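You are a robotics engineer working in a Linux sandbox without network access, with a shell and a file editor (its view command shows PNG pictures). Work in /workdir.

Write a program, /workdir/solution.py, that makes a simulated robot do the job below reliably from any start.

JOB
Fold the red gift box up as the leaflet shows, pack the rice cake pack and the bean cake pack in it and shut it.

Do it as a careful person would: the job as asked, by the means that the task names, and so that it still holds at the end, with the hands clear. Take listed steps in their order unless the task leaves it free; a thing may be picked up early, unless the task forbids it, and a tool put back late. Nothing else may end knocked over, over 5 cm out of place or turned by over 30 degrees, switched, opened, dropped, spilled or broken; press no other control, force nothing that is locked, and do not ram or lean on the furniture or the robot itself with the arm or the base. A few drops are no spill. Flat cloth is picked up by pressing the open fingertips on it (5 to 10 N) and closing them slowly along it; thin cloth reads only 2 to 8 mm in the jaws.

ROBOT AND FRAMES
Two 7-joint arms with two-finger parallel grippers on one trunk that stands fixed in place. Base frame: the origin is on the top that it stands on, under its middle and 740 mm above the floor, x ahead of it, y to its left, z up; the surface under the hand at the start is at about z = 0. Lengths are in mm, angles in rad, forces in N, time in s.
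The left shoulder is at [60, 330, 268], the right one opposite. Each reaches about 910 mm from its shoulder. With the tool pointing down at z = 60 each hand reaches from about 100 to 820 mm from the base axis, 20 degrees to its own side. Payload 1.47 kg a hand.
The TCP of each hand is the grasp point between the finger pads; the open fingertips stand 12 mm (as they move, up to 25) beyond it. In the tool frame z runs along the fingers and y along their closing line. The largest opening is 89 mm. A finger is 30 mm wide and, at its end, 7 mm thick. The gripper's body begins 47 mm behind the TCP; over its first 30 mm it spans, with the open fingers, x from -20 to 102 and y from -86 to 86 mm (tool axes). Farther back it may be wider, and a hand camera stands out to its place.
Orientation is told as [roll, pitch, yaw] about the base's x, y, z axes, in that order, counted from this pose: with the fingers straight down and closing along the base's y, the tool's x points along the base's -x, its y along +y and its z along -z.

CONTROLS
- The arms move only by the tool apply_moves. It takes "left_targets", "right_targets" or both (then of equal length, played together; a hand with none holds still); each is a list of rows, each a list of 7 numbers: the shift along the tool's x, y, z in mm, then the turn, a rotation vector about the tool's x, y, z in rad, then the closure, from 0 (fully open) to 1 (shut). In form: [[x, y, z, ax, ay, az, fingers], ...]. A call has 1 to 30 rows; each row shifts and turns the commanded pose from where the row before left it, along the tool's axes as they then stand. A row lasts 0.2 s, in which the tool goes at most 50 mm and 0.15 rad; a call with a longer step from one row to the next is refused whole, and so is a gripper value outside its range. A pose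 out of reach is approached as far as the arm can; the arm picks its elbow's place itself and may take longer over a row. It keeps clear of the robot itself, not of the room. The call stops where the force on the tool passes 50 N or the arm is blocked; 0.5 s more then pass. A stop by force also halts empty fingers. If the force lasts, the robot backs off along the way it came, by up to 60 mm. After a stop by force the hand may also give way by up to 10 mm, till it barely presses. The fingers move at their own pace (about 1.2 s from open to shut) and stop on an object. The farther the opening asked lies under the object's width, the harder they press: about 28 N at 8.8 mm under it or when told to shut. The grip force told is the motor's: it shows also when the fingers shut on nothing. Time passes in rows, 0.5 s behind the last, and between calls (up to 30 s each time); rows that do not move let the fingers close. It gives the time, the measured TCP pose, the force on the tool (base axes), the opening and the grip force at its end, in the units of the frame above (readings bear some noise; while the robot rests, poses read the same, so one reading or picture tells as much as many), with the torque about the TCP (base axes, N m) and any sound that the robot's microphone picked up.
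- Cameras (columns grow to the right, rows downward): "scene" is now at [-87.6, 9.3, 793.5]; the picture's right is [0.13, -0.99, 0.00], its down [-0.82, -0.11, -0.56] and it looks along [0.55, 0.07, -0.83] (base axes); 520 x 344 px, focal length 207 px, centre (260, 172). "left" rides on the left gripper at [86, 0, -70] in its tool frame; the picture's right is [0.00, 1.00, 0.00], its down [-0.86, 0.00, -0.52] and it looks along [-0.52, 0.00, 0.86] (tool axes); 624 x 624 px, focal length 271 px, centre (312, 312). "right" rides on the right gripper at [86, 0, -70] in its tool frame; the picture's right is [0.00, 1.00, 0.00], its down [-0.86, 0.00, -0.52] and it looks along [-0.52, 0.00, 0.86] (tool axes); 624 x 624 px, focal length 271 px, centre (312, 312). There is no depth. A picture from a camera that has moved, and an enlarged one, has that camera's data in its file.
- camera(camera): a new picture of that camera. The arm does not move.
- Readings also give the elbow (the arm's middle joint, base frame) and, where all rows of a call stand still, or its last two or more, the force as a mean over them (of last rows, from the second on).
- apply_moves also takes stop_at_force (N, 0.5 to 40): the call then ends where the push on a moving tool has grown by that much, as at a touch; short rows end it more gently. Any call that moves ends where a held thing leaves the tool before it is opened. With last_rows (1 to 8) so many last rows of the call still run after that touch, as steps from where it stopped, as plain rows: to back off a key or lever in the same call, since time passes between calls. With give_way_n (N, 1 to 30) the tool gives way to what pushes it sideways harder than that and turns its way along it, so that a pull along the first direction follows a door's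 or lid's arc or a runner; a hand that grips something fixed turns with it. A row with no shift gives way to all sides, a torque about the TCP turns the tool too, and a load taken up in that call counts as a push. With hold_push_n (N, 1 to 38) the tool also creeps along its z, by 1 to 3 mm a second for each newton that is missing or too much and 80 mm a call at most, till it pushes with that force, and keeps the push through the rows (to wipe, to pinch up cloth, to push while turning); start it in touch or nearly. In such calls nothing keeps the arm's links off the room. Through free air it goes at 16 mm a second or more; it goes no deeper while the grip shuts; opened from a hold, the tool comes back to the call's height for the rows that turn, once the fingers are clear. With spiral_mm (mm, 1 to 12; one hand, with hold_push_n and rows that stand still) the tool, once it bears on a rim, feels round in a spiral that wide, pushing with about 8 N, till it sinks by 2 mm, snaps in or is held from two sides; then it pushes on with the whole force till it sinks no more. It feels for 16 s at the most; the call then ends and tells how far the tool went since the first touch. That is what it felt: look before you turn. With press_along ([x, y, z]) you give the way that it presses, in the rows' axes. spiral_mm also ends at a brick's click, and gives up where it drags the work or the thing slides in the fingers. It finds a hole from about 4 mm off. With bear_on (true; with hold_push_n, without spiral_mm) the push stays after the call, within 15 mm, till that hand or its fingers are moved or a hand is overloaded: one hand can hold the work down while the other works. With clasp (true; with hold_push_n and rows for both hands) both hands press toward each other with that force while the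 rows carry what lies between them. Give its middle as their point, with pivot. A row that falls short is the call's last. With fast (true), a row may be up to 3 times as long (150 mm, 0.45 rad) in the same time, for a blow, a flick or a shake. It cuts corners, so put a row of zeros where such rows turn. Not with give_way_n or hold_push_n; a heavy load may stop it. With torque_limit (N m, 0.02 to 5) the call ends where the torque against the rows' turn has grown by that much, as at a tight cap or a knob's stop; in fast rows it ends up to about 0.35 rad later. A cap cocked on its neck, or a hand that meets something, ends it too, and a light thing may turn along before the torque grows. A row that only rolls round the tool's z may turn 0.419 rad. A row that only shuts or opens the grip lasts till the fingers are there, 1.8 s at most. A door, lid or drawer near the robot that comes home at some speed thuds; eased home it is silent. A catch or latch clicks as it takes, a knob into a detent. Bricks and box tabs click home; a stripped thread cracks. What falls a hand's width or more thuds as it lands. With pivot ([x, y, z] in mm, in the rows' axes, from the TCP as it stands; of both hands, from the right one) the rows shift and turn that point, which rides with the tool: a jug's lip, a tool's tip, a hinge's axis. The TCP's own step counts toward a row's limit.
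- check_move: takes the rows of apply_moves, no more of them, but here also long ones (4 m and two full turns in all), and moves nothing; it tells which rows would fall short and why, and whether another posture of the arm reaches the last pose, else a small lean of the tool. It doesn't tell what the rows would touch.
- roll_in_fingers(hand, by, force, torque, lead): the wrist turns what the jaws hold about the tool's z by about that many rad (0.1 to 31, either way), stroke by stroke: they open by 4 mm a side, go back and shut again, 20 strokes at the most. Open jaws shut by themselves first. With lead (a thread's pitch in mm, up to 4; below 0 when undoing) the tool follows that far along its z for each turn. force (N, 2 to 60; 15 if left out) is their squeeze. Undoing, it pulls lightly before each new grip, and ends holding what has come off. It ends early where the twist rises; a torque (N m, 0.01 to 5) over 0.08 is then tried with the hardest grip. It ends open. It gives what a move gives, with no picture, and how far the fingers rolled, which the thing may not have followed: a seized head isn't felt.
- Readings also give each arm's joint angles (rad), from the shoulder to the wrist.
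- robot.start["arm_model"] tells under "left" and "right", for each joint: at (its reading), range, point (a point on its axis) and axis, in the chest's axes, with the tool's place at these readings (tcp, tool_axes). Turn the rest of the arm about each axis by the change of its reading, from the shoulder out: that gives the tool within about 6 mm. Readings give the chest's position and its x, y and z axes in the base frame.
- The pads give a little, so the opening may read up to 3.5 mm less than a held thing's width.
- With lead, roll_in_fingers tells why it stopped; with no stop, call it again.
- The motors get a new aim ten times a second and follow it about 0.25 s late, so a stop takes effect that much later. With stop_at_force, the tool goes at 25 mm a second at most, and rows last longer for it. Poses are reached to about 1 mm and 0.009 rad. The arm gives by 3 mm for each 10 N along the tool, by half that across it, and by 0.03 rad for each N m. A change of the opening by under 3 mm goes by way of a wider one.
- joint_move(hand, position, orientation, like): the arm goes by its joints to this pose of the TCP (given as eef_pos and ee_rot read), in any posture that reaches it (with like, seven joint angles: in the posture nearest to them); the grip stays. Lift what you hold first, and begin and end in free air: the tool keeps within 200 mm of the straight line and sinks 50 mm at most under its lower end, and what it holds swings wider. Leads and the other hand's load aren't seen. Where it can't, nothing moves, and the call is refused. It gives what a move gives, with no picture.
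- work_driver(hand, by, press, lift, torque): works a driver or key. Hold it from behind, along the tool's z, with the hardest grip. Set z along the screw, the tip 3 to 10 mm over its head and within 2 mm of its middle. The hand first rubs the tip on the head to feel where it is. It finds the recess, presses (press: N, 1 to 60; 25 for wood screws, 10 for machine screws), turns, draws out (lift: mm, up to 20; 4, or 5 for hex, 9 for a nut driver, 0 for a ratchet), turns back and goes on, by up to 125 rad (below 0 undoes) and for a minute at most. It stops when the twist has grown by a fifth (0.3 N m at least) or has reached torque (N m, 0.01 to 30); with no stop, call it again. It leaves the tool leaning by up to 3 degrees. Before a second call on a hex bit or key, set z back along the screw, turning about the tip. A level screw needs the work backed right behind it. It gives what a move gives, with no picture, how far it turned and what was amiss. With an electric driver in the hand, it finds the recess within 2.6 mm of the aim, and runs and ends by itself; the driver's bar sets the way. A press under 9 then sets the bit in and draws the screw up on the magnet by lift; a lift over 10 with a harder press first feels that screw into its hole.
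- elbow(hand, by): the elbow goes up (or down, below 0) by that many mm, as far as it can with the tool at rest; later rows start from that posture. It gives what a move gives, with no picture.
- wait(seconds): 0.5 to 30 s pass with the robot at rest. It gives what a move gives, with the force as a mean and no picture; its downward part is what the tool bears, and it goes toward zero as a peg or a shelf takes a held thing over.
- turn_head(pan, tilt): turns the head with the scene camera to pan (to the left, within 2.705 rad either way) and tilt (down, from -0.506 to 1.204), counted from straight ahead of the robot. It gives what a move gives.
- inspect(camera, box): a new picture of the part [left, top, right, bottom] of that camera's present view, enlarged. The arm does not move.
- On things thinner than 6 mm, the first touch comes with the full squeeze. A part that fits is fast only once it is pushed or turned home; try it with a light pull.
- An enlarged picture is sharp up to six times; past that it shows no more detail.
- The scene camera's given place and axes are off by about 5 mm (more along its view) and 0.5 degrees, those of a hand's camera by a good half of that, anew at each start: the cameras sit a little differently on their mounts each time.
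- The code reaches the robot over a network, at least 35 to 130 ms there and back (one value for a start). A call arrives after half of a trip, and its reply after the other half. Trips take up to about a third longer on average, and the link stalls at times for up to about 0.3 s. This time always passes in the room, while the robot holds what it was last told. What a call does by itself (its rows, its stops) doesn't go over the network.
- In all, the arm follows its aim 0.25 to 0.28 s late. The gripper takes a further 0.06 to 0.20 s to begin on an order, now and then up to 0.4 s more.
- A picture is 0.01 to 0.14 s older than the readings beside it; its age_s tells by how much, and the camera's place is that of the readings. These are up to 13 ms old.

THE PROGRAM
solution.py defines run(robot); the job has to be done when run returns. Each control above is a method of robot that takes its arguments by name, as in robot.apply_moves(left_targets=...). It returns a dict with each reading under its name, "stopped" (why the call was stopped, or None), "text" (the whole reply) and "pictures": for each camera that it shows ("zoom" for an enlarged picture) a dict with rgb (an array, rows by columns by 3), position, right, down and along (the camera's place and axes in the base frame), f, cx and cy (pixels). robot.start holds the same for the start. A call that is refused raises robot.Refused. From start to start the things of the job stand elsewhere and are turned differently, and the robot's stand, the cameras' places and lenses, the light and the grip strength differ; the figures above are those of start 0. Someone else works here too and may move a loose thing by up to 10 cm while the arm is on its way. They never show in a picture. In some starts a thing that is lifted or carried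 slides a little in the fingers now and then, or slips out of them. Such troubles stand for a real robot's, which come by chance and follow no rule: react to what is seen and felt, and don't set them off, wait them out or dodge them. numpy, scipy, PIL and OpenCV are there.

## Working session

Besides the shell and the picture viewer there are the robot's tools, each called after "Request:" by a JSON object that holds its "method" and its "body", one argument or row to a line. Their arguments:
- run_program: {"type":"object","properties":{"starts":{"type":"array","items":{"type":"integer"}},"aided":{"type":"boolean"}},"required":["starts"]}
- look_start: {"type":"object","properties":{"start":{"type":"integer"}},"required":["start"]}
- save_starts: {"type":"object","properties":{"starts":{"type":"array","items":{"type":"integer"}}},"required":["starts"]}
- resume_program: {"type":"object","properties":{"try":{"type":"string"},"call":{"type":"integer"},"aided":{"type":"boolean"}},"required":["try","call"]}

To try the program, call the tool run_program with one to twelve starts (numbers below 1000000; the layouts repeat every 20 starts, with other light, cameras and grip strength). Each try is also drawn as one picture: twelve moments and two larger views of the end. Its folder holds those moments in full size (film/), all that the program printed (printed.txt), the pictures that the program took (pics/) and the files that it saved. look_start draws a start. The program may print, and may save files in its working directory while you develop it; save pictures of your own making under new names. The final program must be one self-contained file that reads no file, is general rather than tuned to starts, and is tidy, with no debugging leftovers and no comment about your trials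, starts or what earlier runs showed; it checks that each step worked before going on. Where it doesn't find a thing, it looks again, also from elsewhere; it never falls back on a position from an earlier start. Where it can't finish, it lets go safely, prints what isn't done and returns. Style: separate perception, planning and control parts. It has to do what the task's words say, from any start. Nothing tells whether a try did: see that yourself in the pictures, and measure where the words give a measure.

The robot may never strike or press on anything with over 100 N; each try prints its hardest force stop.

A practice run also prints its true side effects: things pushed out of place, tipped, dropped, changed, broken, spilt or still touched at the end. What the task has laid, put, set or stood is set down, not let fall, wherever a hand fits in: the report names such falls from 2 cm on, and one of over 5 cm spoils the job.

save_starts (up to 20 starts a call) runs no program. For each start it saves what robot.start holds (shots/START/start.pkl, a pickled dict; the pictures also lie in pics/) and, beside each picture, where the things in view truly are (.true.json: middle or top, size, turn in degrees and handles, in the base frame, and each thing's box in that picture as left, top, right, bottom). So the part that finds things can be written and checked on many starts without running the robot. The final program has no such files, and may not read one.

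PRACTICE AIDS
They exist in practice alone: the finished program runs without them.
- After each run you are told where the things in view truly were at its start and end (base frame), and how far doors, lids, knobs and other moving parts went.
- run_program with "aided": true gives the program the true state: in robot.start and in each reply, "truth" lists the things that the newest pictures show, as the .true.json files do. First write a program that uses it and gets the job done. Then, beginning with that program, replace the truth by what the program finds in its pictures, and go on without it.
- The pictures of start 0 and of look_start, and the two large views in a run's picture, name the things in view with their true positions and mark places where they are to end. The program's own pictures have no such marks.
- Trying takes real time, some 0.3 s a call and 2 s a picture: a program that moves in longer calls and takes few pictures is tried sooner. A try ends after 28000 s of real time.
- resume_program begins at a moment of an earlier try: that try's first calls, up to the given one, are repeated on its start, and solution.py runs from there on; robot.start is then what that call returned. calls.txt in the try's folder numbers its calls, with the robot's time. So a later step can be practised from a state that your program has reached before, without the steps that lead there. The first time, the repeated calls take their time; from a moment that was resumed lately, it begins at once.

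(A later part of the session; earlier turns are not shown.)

```bash
cd /workdir && ls && wc -l src/* && cat src/10_geometry.py src/20_box.py
```

```text
build.py
exp
lay.py
lg
mont.py
off.py
pics
runs
shots
solution.py
src
start0
summ.py
v
   81 src/10_geometry.py
   54 src/20_box.py
   81 src/40_arm.py
   54 src/45_room.py
   95 src/60_control.py
  204 src/70_job.py
   61 src/dev.py
  630 total
"""Folds the red gift box as its leaflet shows, packs the two cakes and shuts it.

Card springs back by almost half of a fold, so each panel is bent past its place until it
stands there by itself. One hand holds the box down while the other folds.

Lengths are in mm, angles in degrees, forces in N. The box's frame has its origin under the
middle of the floor, u towards the double front wall, v to the left of that, z up.
"""
import re

import cv2
import numpy as np
from scipy import ndimage
from scipy.optimize import least_squares
from scipy.spatial.transform import Rotation

# ======================================================================================
# Geometry
# ======================================================================================

HANDS = ("left", "right")
UP = np.array([0.0, 0.0, 1.0])


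class Unfinished(Exception):
    """A step of the job did not work."""


def vec(*parts):
    return np.array(parts, float)


def unit(v):
    return v / np.linalg.norm(v, axis=-1, keepdims=True)


def sin(degrees):
    return np.sin(np.radians(degrees))


def cos(degrees):
    return np.cos(np.radians(degrees))


def wrap(degrees, period=360.0):
    return (degrees + period / 2) % period - period / 2


def heading(degrees):
    return vec(cos(degrees), sin(degrees), 0)


def bearing(v):
    return np.degrees(np.arctan2(v[1], v[0]))


def turn(axis, degrees):
    return cv2.Rodrigues(unit(np.asarray(axis, float)) * np.radians(degrees))[0]


def steps(first, last, most):
    """Even steps of at most `most` from just after `first` up to `last`."""
    return np.linspace(first, last, int(np.ceil(abs(last - first) / most)) + 1)[1:]


class Frame:
    """A place and a heading on the table."""

    def __init__(self, x, y, yaw):
        self.origin, self.yaw = vec(x, y, 0), float(yaw)
        self.axes = turn(UP, yaw)

    def world(self, points):
        return self.origin + np.asarray(points, float) @ self.axes.T

    def local(self, points):
        return (np.asarray(points, float) - self.origin) @ self.axes

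    def shifted(self, u, v, yaw=0.0):
        return Frame(*self.world([u, v, 0])[:2], self.yaw + yaw)


# ======================================================================================
# The box
# ======================================================================================

CARD = 3.0
HALF_LENGTH, HALF_WIDTH, WALL = 64.0, 86.3, 61.0
EAR_HINGE = 60.5
U, V = vec(1, 0, 0), vec(0, 1, 0)


class Panel:
    """A stiff piece of the blank, as it lies flat. `out` points from its crease to its free edge."""

    def __init__(self, parent, hinge, out, outline):
        self.parent, self.hinge, self.out = parent, vec(*hinge, CARD / 2), vec(*out, 0)
        self.outline = np.array(outline, float)
        self.length = float(np.max((self.outline - self.hinge[:2]) @ self.out[:2]))

    def mirrored(self):
        return Panel(self.parent.replace("left", "right"), self.hinge[:2] * (1, -1),
                     self.out[:2] * (1, -1), self.outline[::-1] * (1, -1))

    def outside(self, angle, distance):
        """The point of the outer face at `distance` from the crease, when folded by `angle`."""
        along, normal = cos(angle) * self.out + sin(angle) * UP, sin(angle) * self.out - cos(angle) * UP
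        return self.hinge + distance * along + CARD / 2 * normal


def both_halves(half):
    return half + [(u, -v) for u, v in reversed(half)]


PANELS = {
    "floor": Panel("", (0, 0), (1, 0), both_halves([(64, 86.3), (-64, 86.3)])),
    "front wall": Panel("floor", (64, 0), (1, 0), both_halves([(125.4, 87.5), (64, 87.5)])),
    "wall top": Panel("front wall", (125.4, 0), (1, 0), both_halves([(132.4, 83.3), (125.4, 83.3)])),
    "inner wall": Panel("wall top", (132.4, 0), (1, 0), both_halves(
        [(189.8, 29), (192.8, 32), (192.8, 62.3), (189.8, 65.3), (189.8, 80.2), (132.4, 83.3)])),
    "back wall": Panel("floor", (-64, 0), (-1, 0), both_halves([(-64, 86.2), (-125, 86.2)])),
    "lid": Panel("back wall", (-125, 0), (-1, 0), both_halves([(-125, 82), (-243.5, 82)])),
    "flap": Panel("lid", (-243.5, 0), (-1, 0), both_halves([(-243.5, 77), (-296, 65)])),
    "left side": Panel("floor", (0, 86.3), (0, 1), [(60.5, 86.3), (60.5, 146.8), (-60.5, 146.8), (-60.5, 86.3)]),
    "left front ear": Panel("left side", (60.5, 117), (1, 0),
                            [(60.5, 89.4), (120, 89.4), (120, 134.8), (100, 144.8), (60.5, 144.8)]),
    "left back ear": Panel("left side", (-60.5, 117), (-1, 0),
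                           [(-60.5, 144.8), (-100.5, 144.8), (-120.5, 134.8), (-120.5, 89.4), (-60.5, 89.4)]),
    "left wing": Panel("lid", (-203, 82), (0, 1), [(-132, 82), (-134.5, 93), (-144, 105), (-153.5, 113.5),
                                                   (-170, 124), (-190, 134.3), (-216.5, 134.3), (-237, 82)]),
}
PANELS.update({name.replace("left", "right"): panel.mirrored() for name, panel in PANELS.items() if "left" in name})
SIGN = {"left": 1, "right": -1}
OTHER = {"left": "right", "right": "left"}
```

```bash
cd /workdir && cat src/40_arm.py src/45_room.py src/60_control.py
```

```text
# ======================================================================================
# Planning: the arms
# ======================================================================================

WIDE = 89.0
SHOULDERS = {"left": vec(60, 330, 267), "right": vec(60, -330, 267)}


def finger_reach(opening):
    """How far the fingertips stand beyond the TCP; they swing on links."""
    return np.sqrt(55.0 ** 2 - (opening / 2 - 9) ** 2) - 29.9


class Pose:
    """The TCP's place, the tool's axes and the opening of one hand."""

    def __init__(self, place, axes, opening):
        self.place, self.axes, self.opening = np.asarray(place, float), axes, float(opening)

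    def moved(self, shift):
        return Pose(self.place + shift, self.axes, self.opening)

    def opened(self, opening):
        return Pose(self.place, self.axes, opening)

    def tip(self, towards=None):
        """The middle between the fingertips, or the pad's edge on the side `towards`."""
        side = 0 if towards is None else np.sign(self.axes[:, 1] @ towards)
        return self.place + self.axes @ vec(0, side * self.opening / 2, finger_reach(self.opening))


def hand_pose(frame, tip, camera, opening=0.0, lean=(0, 0), pad=None):
    """The pose that has the fingertips at `tip`, all given in `frame`.

    camera: the bearing of the hand's camera from the fingers. lean: how far the hand leans
    towards u and v. pad: the side of the finger whose pad's edge is meant, if not the middle.
    """
    axes = turn(UP, camera) @ np.diag([1.0, -1.0, -1.0])
    amount = np.hypot(lean[0], lean[1])
    if amount > 0:
        axes = turn(vec(-lean[1], lean[0], 0), amount) @ axes
    pose = Pose(np.zeros(3), frame.axes @ axes, opening)
    return pose.moved(frame.world(tip) - pose.tip(None if pad is None else frame.axes @ pad))


class ArmModel:
    """Forward and inverse kinematics of one arm."""

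    def __init__(self, model, chest):
        self.rest = np.array(model["at"])
        self.limits = np.array(model["range"]).T
        self.points = np.array(model["point"] + [model["tcp"]]) + chest
        self.joint_axes = unit(np.array(model["axis"]))
        self.tool_axes = np.array(model["tool_axes"]).T

    def forward(self, angles):
        """The places of the seven joints and the TCP, and the tool's axes."""
        rotation, places = np.eye(3), [self.points[0]]
        for i, change in enumerate(angles - self.rest):
            rotation = rotation @ cv2.Rodrigues(self.joint_axes[i] * change)[0]
            places.append(places[-1] + rotation @ (self.points[i + 1] - self.points[i]))
        return np.array(places), rotation @ self.tool_axes

    def posture(self, pose, swing, near):
        """Joint angles for `pose`, with the elbow swung `swing` to the left of upright."""
        line = unit(pose.place - 247 * pose.axes[:, 2] - self.points[0])
        left = unit(np.cross(UP, line))
        wanted = cos(swing) * np.cross(line, left) + sin(swing) * left

        def misses(angles):
            places, axes = self.forward(angles)
            elbow = places[3] - places[0]
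            return np.concatenate([places[7] - pose.place, 200 * (axes - pose.axes).ravel(),
                                   30 * (unit(elbow - (elbow @ line) * line) - wanted), 0.5 * (angles - near)[:6]])

        low, high = self.limits[0] + 0.05, self.limits[1] - 0.05
        seeds = [np.clip(np.append(near[:6], roll), low + 0.01, high - 0.01) for roll in (-1.5, 1.5)]
        return min((least_squares(misses, seed, bounds=(low, high), max_nfev=60) for seed in seeds),
                   key=lambda fit: fit.cost).x


# ======================================================================================
# Planning: a place to work
# ======================================================================================

LEAFLET_HALF, LEAFLET_HEIGHT = vec(210, 96.5), 265.0
BOARD_HALF, BOARD_HEIGHT = vec(85, 110), 12.0
POSTS, POST_RADIUS = np.array([(60.0, 330), (60, -330), (0, 0)]), 62.0


def outline(*names):
    """Points every 12 mm round these panels, as they lie flat."""
    points = []
    for name in names:
        corners = PANELS[name].outline
        for a, b in zip(corners, np.roll(corners, -1, axis=0)):
            points += [a + share * (b - a) for share in steps(0, 1, 12 / np.linalg.norm(b - a))]
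    return np.array(points)


def distance_to(frame, half, points):
    """Of points on the table from a rectangle; below 0 inside it."""
    beyond = np.abs((points - frame.origin[:2]) @ frame.axes[:2, :2]) - half
    return np.linalg.norm(np.maximum(beyond, 0), axis=-1) + np.minimum(beyond.max(axis=-1), 0)


def work_place(leaflet, board, card, fingers, reach):
    """Where the box should stand: beside the leaflet, about `reach` from the robot's middle.

    card: the points of the box that lie on the table. fingers: where fingers go down beside it.
    """
    nearest = leaflet.local(np.zeros(3))[0]
    along, across, yaw = (grid.ravel() for grid in np.meshgrid(
        nearest + np.arange(200, 600, 5.0), np.arange(235, 330, 5.0), np.arange(-15, 21, 2.5)))
    centres = leaflet.world(np.c_[along, across, 0 * along])[:, :2]
    c, s = cos(leaflet.yaw + yaw)[:, None], sin(leaflet.yaw + yaw)[:, None]

    def placed(points):
        u, v = np.asarray(points, float).T
        return centres[:, None] + np.stack([c * u - s * v, s * u + c * v], axis=-1)

    def lack(distances, wanted):
        return np.maximum(wanted - distances.min(axis=1), 0) ** 2

    card, fingers = placed(cv2.convexHull(np.float32(card))[:, 0]), placed(fingers)
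    card = np.concatenate([card + share * (np.roll(card, 1, axis=1) - card) for share in np.arange(0, 1, 0.25)], axis=1)
    cost = 0.01 * (np.linalg.norm(centres, axis=1) - reach) ** 2 + 0.03 * (across - 300) ** 2 + 0.5 * (yaw - 3) ** 2
    cost += 10 * lack(distance_to(board, BOARD_HALF, card), 20) + 10 * lack(distance_to(board, BOARD_HALF, fingers), 25)
    cost += 10 * lack(distance_to(leaflet, LEAFLET_HALF, card), 15) + lack(distance_to(leaflet, LEAFLET_HALF, fingers), 55)
    for post in POSTS:
        cost += 0.3 * lack(np.linalg.norm(card - post, axis=-1), POST_RADIUS + 5)
    best = np.argmin(cost)
    return Frame(*centres[best], leaflet.yaw + yaw[best])


# ======================================================================================
# Control
# ======================================================================================

def rows_along(poses):
    return [[*map(float, last.axes.T @ (pose.place - last.place)),
             *map(float, Rotation.from_matrix(last.axes.T @ pose.axes).as_rotvec()), 1 - pose.opening / WIDE]
            for last, pose in zip(poses, poses[1:])]


class Arms:
    """Drives both hands through absolute poses and keeps the newest readings."""

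    def __init__(self, robot):
        self.robot, self.reading = robot, robot.start
        chest = np.array(robot.start["chest position"])
        self.models = {hand: ArmModel(robot.start["arm_model"][hand], chest) for hand in HANDS}
        self.aim = {hand: self.pose(hand) for hand in HANDS}
        self.clicked = self.carrying = False

    def pose(self, hand):
        axes = Rotation.from_euler("xyz", self.reading[hand + "_ee_rot"]).as_matrix() @ np.diag([-1.0, 1.0, -1.0])
        return Pose(self.reading[hand + "_eef_pos"], axes, np.clip(self.reading[hand + "_opening"], 0, WIDE))

    def force(self, hand):
        return np.array(self.reading[hand + "_contact_force"])

    def joints(self, hand):
        return np.array(self.reading[hand + "_joint angles"])

    def note(self, reading):
        self.reading = reading
        self.clicked |= "click" in reading["text"]

    def wait(self, seconds):
        self.note(self.robot.wait(seconds=seconds))

    def way(self, hand, poses, stride=40.0, twist=0.14):
        """The poses row by row on straight lines through these, by at most stride and twist a row."""
        way, last = [], self.aim[hand]
        for pose in poses:
            shift = pose.place - last.place
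            swing = Rotation.from_matrix(last.axes.T @ pose.axes).as_rotvec()
            count = max(1, int(np.ceil(max(np.linalg.norm(shift) / stride, np.linalg.norm(swing) / twist))))
            way += [Pose(last.place + share * shift, last.axes @ Rotation.from_rotvec(share * swing).as_matrix(),
                         pose.opening) for share in np.arange(1, count + 1) / count]
            last = pose
        return way

    def follow(self, ways):
        """Plays the ways of one or both hands together."""
        while any(ways.values()):
            count = min(30, max(map(len, ways.values())))
            rows = {hand + "_targets": rows_along([self.aim[hand]] + (way + way[-1:] * count)[:count])
                    for hand, way in ways.items() if way}
            self.note(self.robot.apply_moves(**rows))
            stop = self.reading["stopped"] or ("out of reach" if "out of reach" in self.reading["text"] else "")
            row = re.search(r"in row (\d+)", stop)
            done = int(row.group(1)) if row else count
            for hand, way in ways.items():
                self.aim[hand] = ([self.aim[hand]] + way[:done])[-1]
            ways = {hand: ways.get(hand, [])[done:] for hand in HANDS}
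            if stop:
                meant, self.aim = self.aim, {hand: self.pose(hand).opened(self.aim[hand].opening) for hand in HANDS}
                if self.carrying or "left the tool" not in stop:
                    raise Unfinished(f"a move was cut short: {stop}")
                # Card that only touched both fingers counts as held, and its going is no loss.
                self.follow({hand: self.way(hand, [meant[hand]], stride=6) for hand in HANDS})

    def move(self, hand, *poses, **pace):
        self.follow({hand: self.way(hand, poses, **pace)})

    def press(self, hand, way, force):
        """Edges on along `way` until the hand pushes with about this force."""
        for _ in range(7):
            felt = self.force(hand)
            missing = force + felt @ way
            if missing < 1.5:
                return
            sideways = felt - (felt @ way) * way
            self.move(hand, self.aim[hand].moved(np.clip(missing / 3.2, 1.0, 2.5) * way + 0.12 * sideways))
        raise Unfinished(f"the {hand} hand met nothing to press on")

    def grip(self, hand, opening):
        self.move(hand, self.aim[hand].opened(opening))

    def swing_to(self, hand, pose, swing):
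        """Goes to a pose in free air by the joints, which also sets the elbow's place."""
        angles = self.models[hand].posture(pose, swing, self.joints(hand))
        rotation = Rotation.from_matrix(pose.axes @ np.diag([-1.0, 1.0, -1.0])).as_euler("xyz")
        self.note(self.robot.joint_move(hand=hand, position=pose.place.tolist(),
                                        orientation=rotation.tolist(), like=angles.tolist()))
        self.aim[hand] = pose.opened(self.aim[hand].opening)
```

```bash
cd /workdir && cat src/70_job.py src/dev.py build.py lg lay.py off.py mont.py
```

```text
# ======================================================================================
# The job
# ======================================================================================

CLEAR = 130.0
SWING = {"left": 35.0, "right": 0.0}


class Job:
    def __init__(self, arms, eyes):
        self.arms, self.eyes = arms, eyes
        self.box = None

    # ---- moves that several steps share

    def rise(self, hand, height=CLEAR):
        aim = self.arms.aim[hand]
        if aim.tip()[2] < height - 1:
            self.arms.move(hand, aim.moved((height - aim.tip()[2]) * UP))

    def hover(self, hand, pose, height=CLEAR, swing=None):
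        self.rise(hand, height)
        above = pose.moved(max(0.0, height - pose.tip()[2]) * UP)
        self.arms.swing_to(hand, above, SWING[hand] if swing is None else swing)
        if abs(self.arms.aim[hand].opening - pose.opening) > 1:
            self.arms.grip(hand, pose.opening)

    def hold_down(self, hand, u, v, camera, lean=(0, 0), opening=0.0, force=16.0, swing=None):
        def at(z):
            return hand_pose(self.box, (u, v, z), camera, opening, lean)
        self.hover(hand, at(CARD), swing=swing)
        self.arms.move(hand, at(CARD + 10))
        self.arms.move(hand, at(CARD - 1), stride=4)
        self.arms.press(hand, -UP, force)

    def prise_up(self, hand, panel, camera, angle=50.0, length=None, lean=5.0):
        arms, out = self.arms, self.box.axes @ panel.out
        length = length or panel.length
        edge = panel.hinge * (1, 1, 0) + length * panel.out

        def at(gap, z):
            return hand_pose(self.box, edge + gap * panel.out + z * UP, camera, WIDE, lean * panel.out, panel.out)
        arms.move(hand, at(7, 10))
        arms.move(hand, at(7, -0.5), at(0, -0.5), stride=4)
        arms.press(hand, -out, 9)
        start = arms.aim[hand]
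        arms.move(hand, *[start.moved(length * ((cos(a) - 1) * out + sin(a) * UP)) for a in [2, *steps(0, angle, 5)]])

    def fold_up(self, hand, name, camera, most, seconds):
        arms, panel = self.arms, PANELS[name]

        def at(tip, opening=WIDE, lean=5.0):
            return hand_pose(self.box, tip, camera, opening, lean * panel.out, panel.out)

        def pushing(angle):
            share = np.clip((angle - 60) / 60, 0, 1)
            tip = panel.outside(angle, panel.length) - 12 * UP if angle < 90 else panel.outside(angle, panel.length - 12)
            return at(tip, WIDE - 60 * share, 5 + 15 * share)
        self.hover(hand, pushing(15))
        self.prise_up(hand, panel, camera)
        away = self.box.axes @ panel.out
        arms.move(hand, arms.aim[hand].moved(30 * away), pushing(18).moved(6 * away), stride=12)
        arms.move(hand, *[pushing(a) for a in steps(10, most, 10)])
        arms.wait(seconds)
        arms.move(hand, *[pushing(a) for a in steps(most, 120, 15)], pushing(120).moved(60 * away + 16 * UP), stride=15)

    def fold_ear(self, hand, end, gap, seconds):
        """end: 1 for the front ear, -1 for the back ear."""
        arms, side = self.arms, SIGN[hand]

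        def at(beyond, inside, opening=0.0, z=18.0, lean=12.0):
            tip = (end * (EAR_HINGE + beyond + 15), side * (HALF_WIDTH - inside), z)
            off_base = 20 * np.clip(beyond / 40, 0, 1) if (hand, end) == ("left", -1) else 0
            return hand_pose(self.box, tip, 0, opening, (off_base, side * lean), pad=-side * V)
        self.hover(hand, at(40, -32), 85)
        arms.move(hand, at(40, -32))
        arms.move(hand, at(40, 12), at(27, 31), at(10, 40), at(10, 41, 25), at(10, 42, 50), at(8, 42, 50),
                  at(-28, 38, 46), at(-40, 29, 36, lean=8),
                  *[at(-40, inside, inside + 2, lean=3) for inside in np.linspace(24, gap, 2)], stride=9)
        arms.wait(seconds)
        arms.move(hand, at(-38, 29, 36, lean=8), at(-28, 38, 46), at(14, 42, 50), stride=12)
        arms.move(hand, at(14, 30, 50, z=95))

    def hold_floor(self, hand):
        side = SIGN[hand]
        self.hold_down(hand, 0, side * 50, side * 75, lean=(0, side * 10), swing=15)

    def stand_by(self, hand):
        side = SIGN[hand]
        self.hover(hand, hand_pose(self.box, (40, side * 150, 0), 0, self.arms.aim[hand].opening), 200)

    def on_side(self, hand, box, u=0.0, camera=0.0, lean=0.0, z=25.0):
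        """The pose in which a hand holds the side that is next to it."""
        side = SIGN[hand]
        return hand_pose(box, (u, side * (HALF_WIDTH + z * sin(lean)), z), camera, 0, (0, side * lean))

    def take_side(self, hand, swing=None, **how):
        pose = self.on_side(hand, self.box, **how)
        self.hover(hand, pose.opened(60), swing=swing)
        self.arms.move(hand, pose.opened(60))
        self.arms.grip(hand, 0)

    def let_go(self, hand):
        self.arms.grip(hand, 50)
        self.rise(hand)

    def carry(self, goal):
        start = self.box
        self.take_side("left")
        way = [Frame(*(start.origin + share * (goal.origin - start.origin))[:2], start.yaw + share * wrap(goal.yaw - start.yaw))
               for share in steps(0, 1, 0.1)]
        self.arms.move("left", *[self.on_side("left", box) for box in way])
        self.let_go("left")
        self.box = self.eyes.find_box()

    # ---- the steps

    def clear_hands(self):
        for hand in HANDS:
            self.rise(hand, 320)
        self.leaflet, self.board = self.eyes.find_room()

    def fold_sides(self):
        self.stand_by("left")
        self.hover("right", hand_pose(self.leaflet, (20, 170, 0), -75), 310)
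        self.hold_floor("right")
        self.box = self.eyes.find_box()
        self.fold_up("left", "left side", 0, 140, 4)
        self.stand_by("right")
        self.carry(work_place(self.leaflet, self.board, outline(*PANELS),
                              [(0, -147), (115, -130), (-115, -130), (200, -30), (200, 10)], 430))

    def fold_sides2(self):
        self.hold_floor("left")
        self.box = self.eyes.find_box()
        self.fold_up("right", "right side", 0, 140, 4)

    def fold_ears(self):
        self.box = self.eyes.find_box()
        for end in (1, -1):
            self.fold_ear("right", end, 19, 2)
        self.stand_by("right")
        self.stand_by("left")
        self.hold_floor("right")
        self.box = self.eyes.find_box()
        for end in (1, -1):
            self.fold_ear("left", end, 16, 2)
        self.stand_by("left")
        self.rise("right")

    def roll_front_wall(self):
        arms = self.arms
        self.take_side("right", u=-30, camera=180)
        arms.move("right", arms.aim["right"].moved(-5 * UP))
        self.box = self.eyes.find_box()
        both = Panel("front wall", (129, -10), (1, 0), [(189.8, 0)])
        self.hover("left", hand_pose(self.box, (195, -10, 0), 90, WIDE, pad=U), swing=0)
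        self.prise_up("left", both, 90, 55)
        arms.move("left", arms.aim["left"].moved(self.box.axes @ (30 * U)), stride=12)
        arms.grip("left", 0)

        def at(corner, slant, opening, lean=0.0):
            """corner: that of the inner finger's pad which is nearest to the front wall."""
            across = heading(slant)
            return hand_pose(self.box, corner + 15 * heading(slant + 90), slant + 90, opening, lean * across, pad=-across)

        def pushing(wall, bend):
            both.hinge = vec(HALF_LENGTH + 65 * cos(wall), 42 * wall / 90, CARD / 2 + 65 * sin(wall))
            angle = wall + bend
            tip = both.outside(angle, 61) - 12 * UP if angle < 90 else both.outside(angle, 49)
            return at(tip + 24 * U, 45, 82 * wall / 90, 22)
        arms.move("left", pushing(0, 15).moved(45 * UP), pushing(0, 15).moved(self.box.axes @ (6 * U)), stride=20)
        arms.move("left", *[pushing(0, bend) for bend in steps(15, 50, 7)])
        arms.move("left", *[pushing(wall, 50) for wall in steps(0, 90, 7.5)])
        arms.move("left", at((28, 43, 96), 45, 82, 22), at((25, 42, 82), 45, 82, 22), stride=8)
        corner = vec(HALF_LENGTH + CARD / 2, 87.5, 0)

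        def pinching(u, z, slant, lean=0.0, v=36.0):
            inner = vec(u, v, z)
            return at(inner, slant, ((corner - inner) @ heading(slant) - 0.5) / cos(lean), lean)
        for u, z, lean in [(22, 80, 22), (22, 68, 18), (23, 58, 12), (25, 51, 6), (27, 46, 0)]:
            arms.move("left", pinching(u, z, 45, lean), stride=8, twist=0.07)
        arms.move("left", *[pinching(27, 46, slant) for slant in (29, 20, 13, 6.5, 0)])
        for u, z in [(33, 41), (39, 37), (45, 35), (51, 34), (57, 34)]:
            arms.move("left", pinching(u, z, 0, v=44), stride=8)

    def lock(self):
        arms = self.arms
        self.let_go("right")

        def on_top(z):
            return hand_pose(self.box, (56, -68, z), 180, 0, (0, -8))
        arms.move("right", on_top(110), on_top(76))
        arms.move("right", on_top(64), stride=4)
        for force in (12, 18, 24, 30):
            arms.press("right", -UP, force)
            if arms.clicked:
                break
        arms.wait(1)
        arms.grip("left", 30)
        self.rise("right")
        self.rise("left")


# ---------------- dev harness
import pickle
np.set_printoptions(suppress=True,linewidth=200,precision=1)
NM={'left side':'sR','right side':'sL','left front ear':'feR','right front ear':'feL','left back ear':'beR','right back ear':'beL','front wall':'fw','wall top':'wt','inner wall':'iw','back wall':'bw','lid':'lid','left lid wing':'wR','right lid wing':'wL','lid flap':'fl'}
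class Spy:
    def __init__(s,robot):
        s.r=robot; s.n=0; s.T={}; s.last={}; s.Refused=robot.Refused; s.log=open('log.txt','w'); s.pics=[]
        s.start=robot.start; s.take(robot.start)
        if 'arm_model' not in s.start or 'left_eef_pos' not in s.start:
            s.start=dict(s.wait(seconds=.5)); s.start['arm_model']=ARM_MODEL
    def take(s,r):
        for t in r.get('truth') or []: s.T[t['name']]=t
    def state(s):
        d={NM[n[13:]]:int(round(t['now'])) for n,t in s.T.items() if n[13:] in NM}
        b=s.T.get('red gift box')
        if b: d['box']='%d,%d,%d,y%d,t%d'%(*b['centre'],b['yaw']-90,b['tilt'])
        return d
    def say(s,*a): print(*a,file=s.log,flush=True)
    def __getattr__(s,name):
        def f(**kw):
            import sys
            r=getattr(s.r,name)(**kw); s.n+=1; s.take(r)
            fr=sys._getframe(1); st=[]
            while fr and fr.f_code.co_name!='run':
                st.append(fr.f_code.co_name); fr=fr.f_back
            st=[x for x in st if x not in('move','follow','wait','grip','swing_to','<listcomp>')]
            h=kw.get('hand') or ('left' if 'left_targets' in kw else 'right' if 'right_targets' in kw else s.__dict__.get('h','left')); s.h=h
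            d=s.state(); ch=' '.join(f'{k}={v}' for k,v in d.items() if s.last.get(k,0)!=v); s.last=d
            if 'time' in r:
                ex=[l[:230] for l in r['text'].split('\n') if not l.startswith(('time','left_','right_','chest','head','left joints','right joints'))]
                s.say(s.n,'%.0f'%r['time'],st[0] if st else '',h[0].upper(),'%d,%d,%d'%tuple(np.round(r[h+'_eef_pos'])),'w%.0f'%r[h+'_opening'],'F%d,%d,%d'%tuple(np.round(r[h+'_contact_force'])),'o%d'%r[OTHER[h]+'_contact_force'][2],ch,*ex)
            else:
                s.say(s.n,name,kw.get('camera'),ch)
                for p in r['pictures'].values():
                    q=dict(p); q['rgb']=cv2.imencode('.jpg',p['rgb'],[1,97,cv2.IMWRITE_JPEG_SAMPLING_FACTOR,cv2.IMWRITE_JPEG_SAMPLING_FACTOR_444])[1]
                    with open('pics.pkl','ab') as o: pickle.dump(dict(n=s.n,cam=kw.get('camera'),pic=q,truth=dict(s.T),stack=st,reading=s.__dict__.get('rd')),o)
            if 'time' in r: s.rd={k:v for k,v in r.items() if k not in('pictures','truth','text')}
            return r
        return f
class TruthEyes:
    def __init__(s,spy): s.spy=spy
    def find_box(s,*a,**k):
        b=s.spy.T['red gift box']; return Frame(b['centre'][0],b['centre'][1],wrap(b['yaw']-90))
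    def find_room(s):
        T=s.spy.T; l=T['leaflet']; r,g=T['rice cake pack'],T['bean cake pack']; c=(np.array(r['centre'])+g['centre'])/2
        return Frame(*l['centre'][:2],wrap(l['yaw']+180)),Frame(*c[:2],r['yaw'])
def snap(spy,size=130):
    c=spy.camera(camera='scene')['pictures']['scene'] if 'sc' not in spy.__dict__ else spy.sc
    spy.sc=c; d=np.array(spy.T['red gift box']['centre'])+[0,0,30]-c['position']; z=d@c['along']
    x,y=c['cx']+c['f']*(d@c['right'])/z,c['cy']+c['f']*(d@c['down'])/z
    spy.inspect(camera='scene',box=[int(x-size/2),int(y-size/3),int(x+size/2),int(y+size/3)])
def run(robot):
    spy=Spy(robot); arms=Arms(spy); eyes=MAKE_EYES; job=Job(arms,eyes); job.box=TruthEyes(spy).find_box() if spy.T else None
    for h in HANDS:
        if arms.aim[h].opening>87: arms.aim[h].opening=WIDE
    try:
        body(spy,arms,eyes,job)
    except (Unfinished,robot.Refused) as e:
        print('FAILED',e); spy.say('FAILED',e)
    print(spy.n,spy.state())
#!/usr/bin/env python3
import sys,glob,pickle,textwrap
s=''.join(open(f).read() for f in sorted(glob.glob('/workdir/src/[0-8]*.py')))
if len(sys.argv)>1:
    d=open('/workdir/src/dev.py').read().replace('MAKE_EYES','TruthEyes(spy)' if sys.argv[1]=='dev' else 'Eyes(spy)')
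    s+=d+'ARM_MODEL='+repr(pickle.load(open('/workdir/shots/0/start.pkl','rb'))['arm_model'])+'\n'
    s+='def body(spy,arms,eyes,job):\n'+textwrap.indent(textwrap.dedent(sys.argv[2]).strip('\n'),'    ')+'\n'
else: s+=open('/workdir/src/90_run.py').read()
compile(s,'solution.py','exec')
open('/workdir/solution.py','w').write(s)
#!/bin/bash
# lg [grep-pattern]: log of the newest run
d=$(ls -d /workdir/runs/* | tail -1); echo $d; grep -E "${1:-.}" $d/log.txt
import json,os,pickle,numpy as np
def things(s):
    T={}
    for c in ['scene','left','right']:
        for t in json.load(open(f'shots/{s}/pics/000_{c}.true.json'))['things']: T[t['name']]=t
    return T
if __name__=='__main__':
  for s in sorted(int(x) for x in os.listdir('shots')):
    T=things(s); b=T['red gift box']; l=T.get('leaflet'); bo=T.get('bamboo board',{})
    f=lambda t:'(%d,%d,%d)'%(t['centre'][0],t['centre'][1],t['yaw']) if t else '-'
    print(s,'box (%d,%d,%d)'%(b['centre'][0],b['centre'][1],b['yaw']-90),'leaf',f(l),'board',f(bo),'rice',f(T.get('rice cake pack')),'bean',f(T.get('bean cake pack')),[n for n in T if 'gift' not in n and n not in('leaflet','bamboo board','rice cake pack','bean cake pack')])
import glob,pickle,numpy as np
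exec(''.join(open(f).read() for f in sorted(glob.glob('/workdir/src/[0-8]*.py'))))
np.set_printoptions(suppress=True,linewidth=200,precision=2)
def start(s): return pickle.load(open(f'/workdir/shots/{s}/start.pkl','rb'))
D=start(0); M={h:ArmModel(D['arm_model'][h],np.array(D['chest position'])) for h in HANDS}
import sys,cv2,numpy as np
# mont.py out cols width files...
out,cols,w=sys.argv[1],int(sys.argv[2]),int(sys.argv[3])
ims=[]
for f in sys.argv[4:]:
    im=cv2.imread(f); s=w/max(im.shape[:2]); im=cv2.resize(im,None,fx=s,fy=s,interpolation=cv2.INTER_AREA if s<1 else cv2.INTER_CUBIC)
    cv2.putText(im,f.split('/')[-1][:-4],(3,14),0,.45,(0,255,255),1); ims.append(im)
H=max(i.shape[0] for i in ims); W=max(i.shape[1] for i in ims)
ims=[np.pad(i,((0,H-i.shape[0]),(0,W-i.shape[1]),(0,0))) for i in ims]
while len(ims)%cols: ims.append(np.zeros_like(ims[0]))
cv2.imwrite(out,np.vstack([np.hstack(ims[i:i+cols]) for i in range(0,len(ims),cols)]))
```

View /workdir/v/leaf.png

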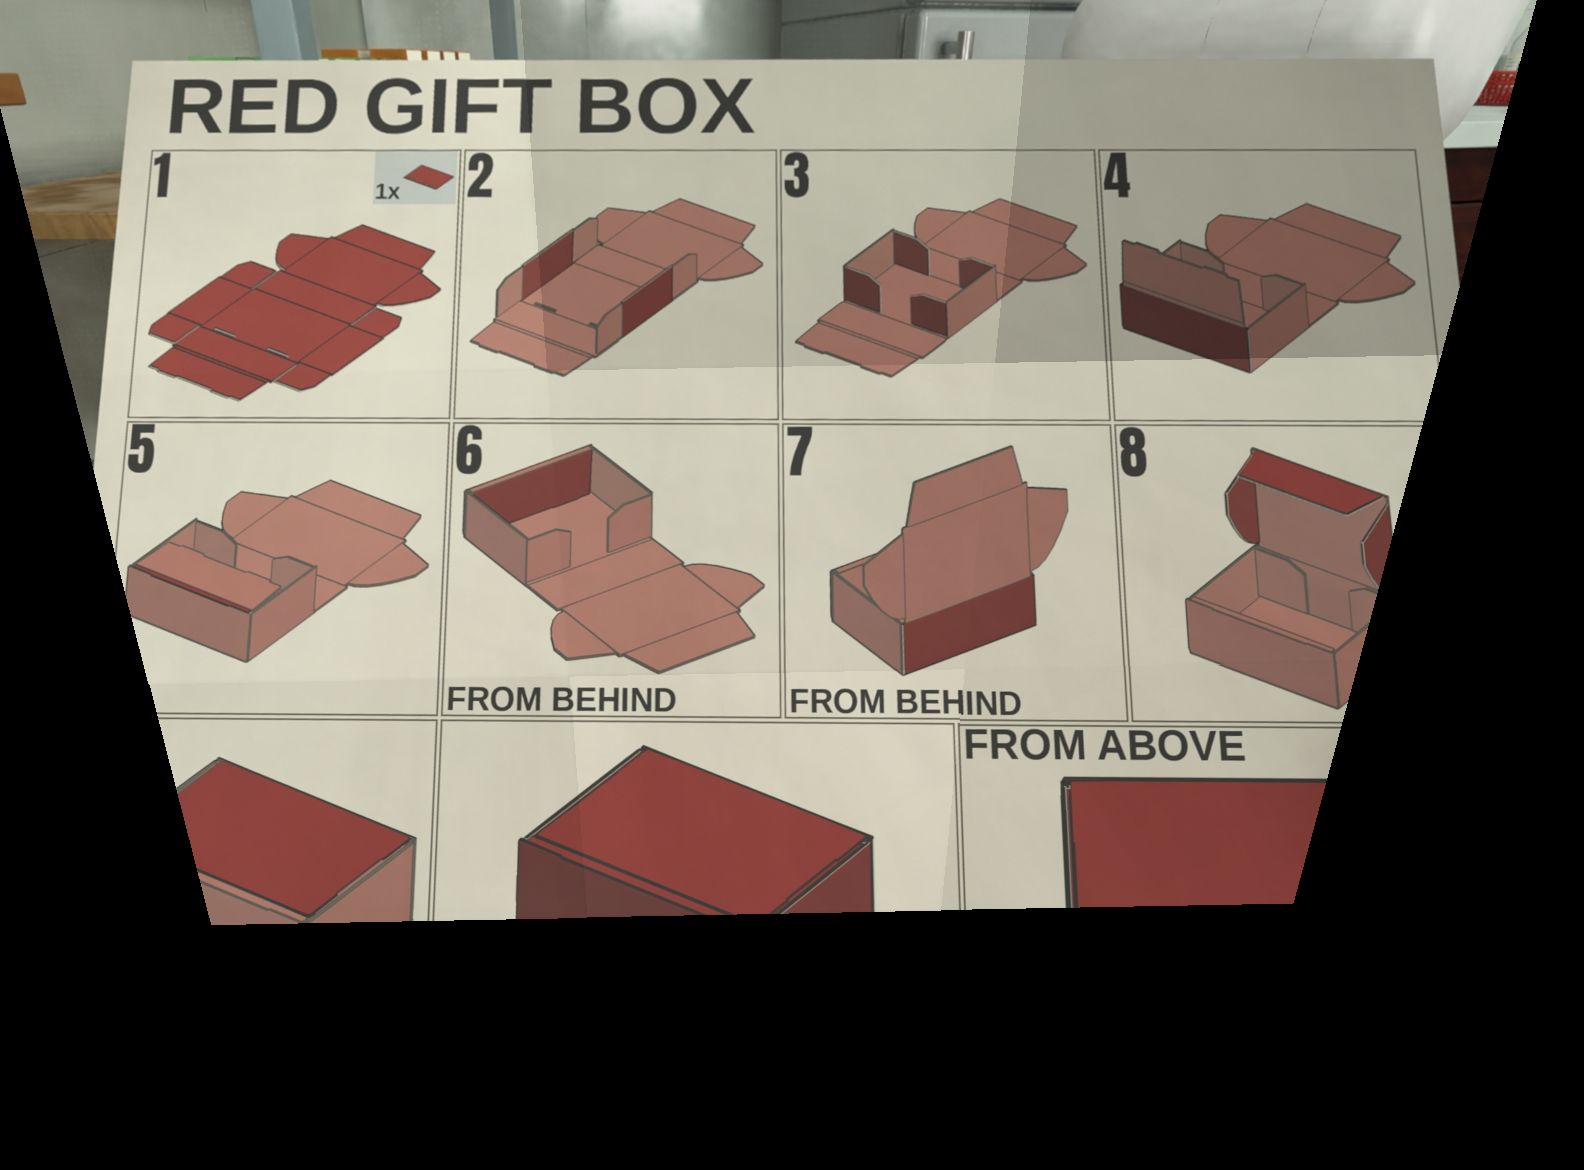

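```bash
cd /workdir && ls runs runs/027_start9 runs/027_start9/film && python3 lay.py && ./lg | tail -30
```

```text
runs:
002_start0
003_start0
004_start0
005_start0
006_start0
007_start0
008_start0
009_start0
010_start0
011_start0
012_start0
013_start0
014_start19
015_start19
016_start19
017_start19
018_start19
019_start9
020_start9
021_start9
022_start9
023_start9
024_start9
025_start9
026_start9
027_start9

runs/027_start9:
calls.txt
film
film.png
log.txt
pics
pics.pkl
printed.txt
solution.py

runs/027_start9/film:
00_161s.png
01_170s.png
02_170s.png
03_180s.png
04_191s.png
05_202s.png
06_202s.png
07_213s.png
08_225s.png
09_231s.png
10_231s.png
11_232s.png
0 box (276,161,5) leaf (275,-108,-179) board (687,185,136) rice (721,221,136) bean (652,149,136) []
1 box (294,168,5) leaf (283,-90,-174) board (672,249,-56) rice (631,221,-56) bean (713,277,-56) []
2 box (395,160,-15) leaf (344,-107,-179) board - rice (736,85,-31) bean (788,171,-31) []
3 box (313,171,10) leaf (285,-113,178) board - rice (748,109,42) bean (680,183,42) []
4 box (272,161,-15) leaf - board (667,95,170) rice (676,144,170) bean (658,46,170) []
5 box (302,169,17) leaf (309,-106,-165) board - rice (665,109,-27) bean (710,199,-27) []
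6 box (426,239,23) leaf (371,-128,172) board - rice (820,59,12) bean (800,157,12) []
7 box (320,163,3) leaf (310,-87,-178) board - rice (624,51,-79) bean (722,69,-79) []
8 box (408,145,9) leaf (365,-127,-173) board - rice (788,95,-113) bean (880,56,-113) []
9 box (316,162,6) leaf (313,-99,-175) board (705,173,180) rice (705,223,180) bean (705,123,180) []
10 box (384,172,-11) leaf (360,-83,-180) board - rice (783,119,1) bean (781,219,1) []
11 box (304,176,13) leaf (283,-121,174) board (664,85,135) rice (699,120,135) bean (628,50,135) ['racket charging dock']
12 box (319,161,-20) leaf - board - rice (735,50,152) bean (688,-38,152) []
14 box (429,-56,-37) leaf (222,-256,133) board - rice (738,-263,-141) bean (801,-340,-141) []
15 box (362,175,0) leaf (344,-85,176) board - rice (830,100,131) bean (755,34,131) []
16 box (293,151,-8) leaf (315,-101,178) board (640,96,3) rice (643,46,3) bean (638,146,3) []
17 box (277,158,-5) leaf (280,-108,173) board - rice (741,249,128) bean (662,187,128) []
18 box (299,174,-3) leaf (308,-97,-178) board (686,91,138) rice (720,128,138) bean (653,54,138) ['racket charging dock']
19 box (472,248,2) leaf (367,-73,-173) board (744,-21,154) rice (766,24,154) bean (722,-65,154) []
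24 201 roll_front_wall L 414,285,69 w66 F1,3,3 o8 feL=95 wt=58 iw=55 box=382,211,2,y7,t0
25 202 roll_front_wall L 414,283,68 w64 F1,1,4 o7 feL=94 iw=65
26 204 roll_front_wall L 425,267,72 w36 F4,5,3 o9 sR=91 beL=88 sL=86 wt=57 iw=67 box=384,206,2,y7,t0
27 206 roll_front_wall L 426,272,67 w34 F0,-2,4 o6 sR=90 feL=92 fw=89 wt=55 iw=79 box=384,211,2,y7,t0
28 207 roll_front_wall L 429,273,64 w28 F0,-2,4 o6 feL=91 wt=54 iw=91
29 208 roll_front_wall L 432,273,61 w22 F1,-2,4 o7 feL=90 iw=102
30 210 roll_front_wall L 434,274,60 w16 F0,-2,3 o7 fw=90 sL=87 wt=55 iw=110
31 211 roll_front_wall L 436,274,59 w10 F1,-2,1 o6 sL=88 wt=58 iw=120
32 213 let_go R 364,121,49 w49 F0,0,0 o0 box=383,212,2,y7,t0
33 214 rise R 362,120,153 w49 F0,0,0 o1 
34 216 lock R 448,145,100 w0 F0,0,0 o0 
35 217 lock R 448,145,91 w0 F-1,-1,4 o1 box=384,212,2,y7,t0
36 218 press R 448,145,91 w0 F-2,-4,7 o0 bw=-1 wt=59
37 218 press R 448,145,91 w0 F-1,-1,8 o0 iw=119 box=383,212,2,y7,t1
38 219 press R 448,145,91 w0 F-1,-1,10 o0 
39 220 press R 448,145,91 w0 F-2,-3,13 o0 
40 221 press R 448,145,91 w0 F-2,-2,14 o0 wt=60
41 222 press R 449,145,91 w0 F-2,-4,16 o0 box=383,212,3,y7,t1
42 222 press R 449,145,91 w0 F-2,-4,18 o0 wt=61 iw=118
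43 223 press R 449,145,90 w0 F-2,-3,19 o0 wt=64 iw=116 box=383,212,3,y8,t1
44 224 press R 449,145,90 w0 F-4,-3,21 o0 wt=70 iw=110 box=383,211,3,y8,t1
45 225 press R 448,145,89 w0 F-3,-4,19 o0 sR=89 sL=89 wt=79 iw=101 box=383,211,2,y8,t1
46 226 press R 448,145,89 w0 F-4,-5,22 o0 wt=80 iw=100 heard: click, click
47 226 press R 448,145,89 w0 F-2,-3,23 o0 
48 228 lock R 448,145,89 w0 F-1,-2,23 o0 box=384,211,2,y8,t1
49 229 lock L 437,274,59 w30 F0,-1,1 o22 iw=99
50 230 rise R 444,140,153 w0 F0,0,0 o0 bw=0 box=381,208,2,y7,t0
51 231 rise L 436,274,155 w30 F0,-1,0 o0 
52 camera scene 
53 inspect scene 
```

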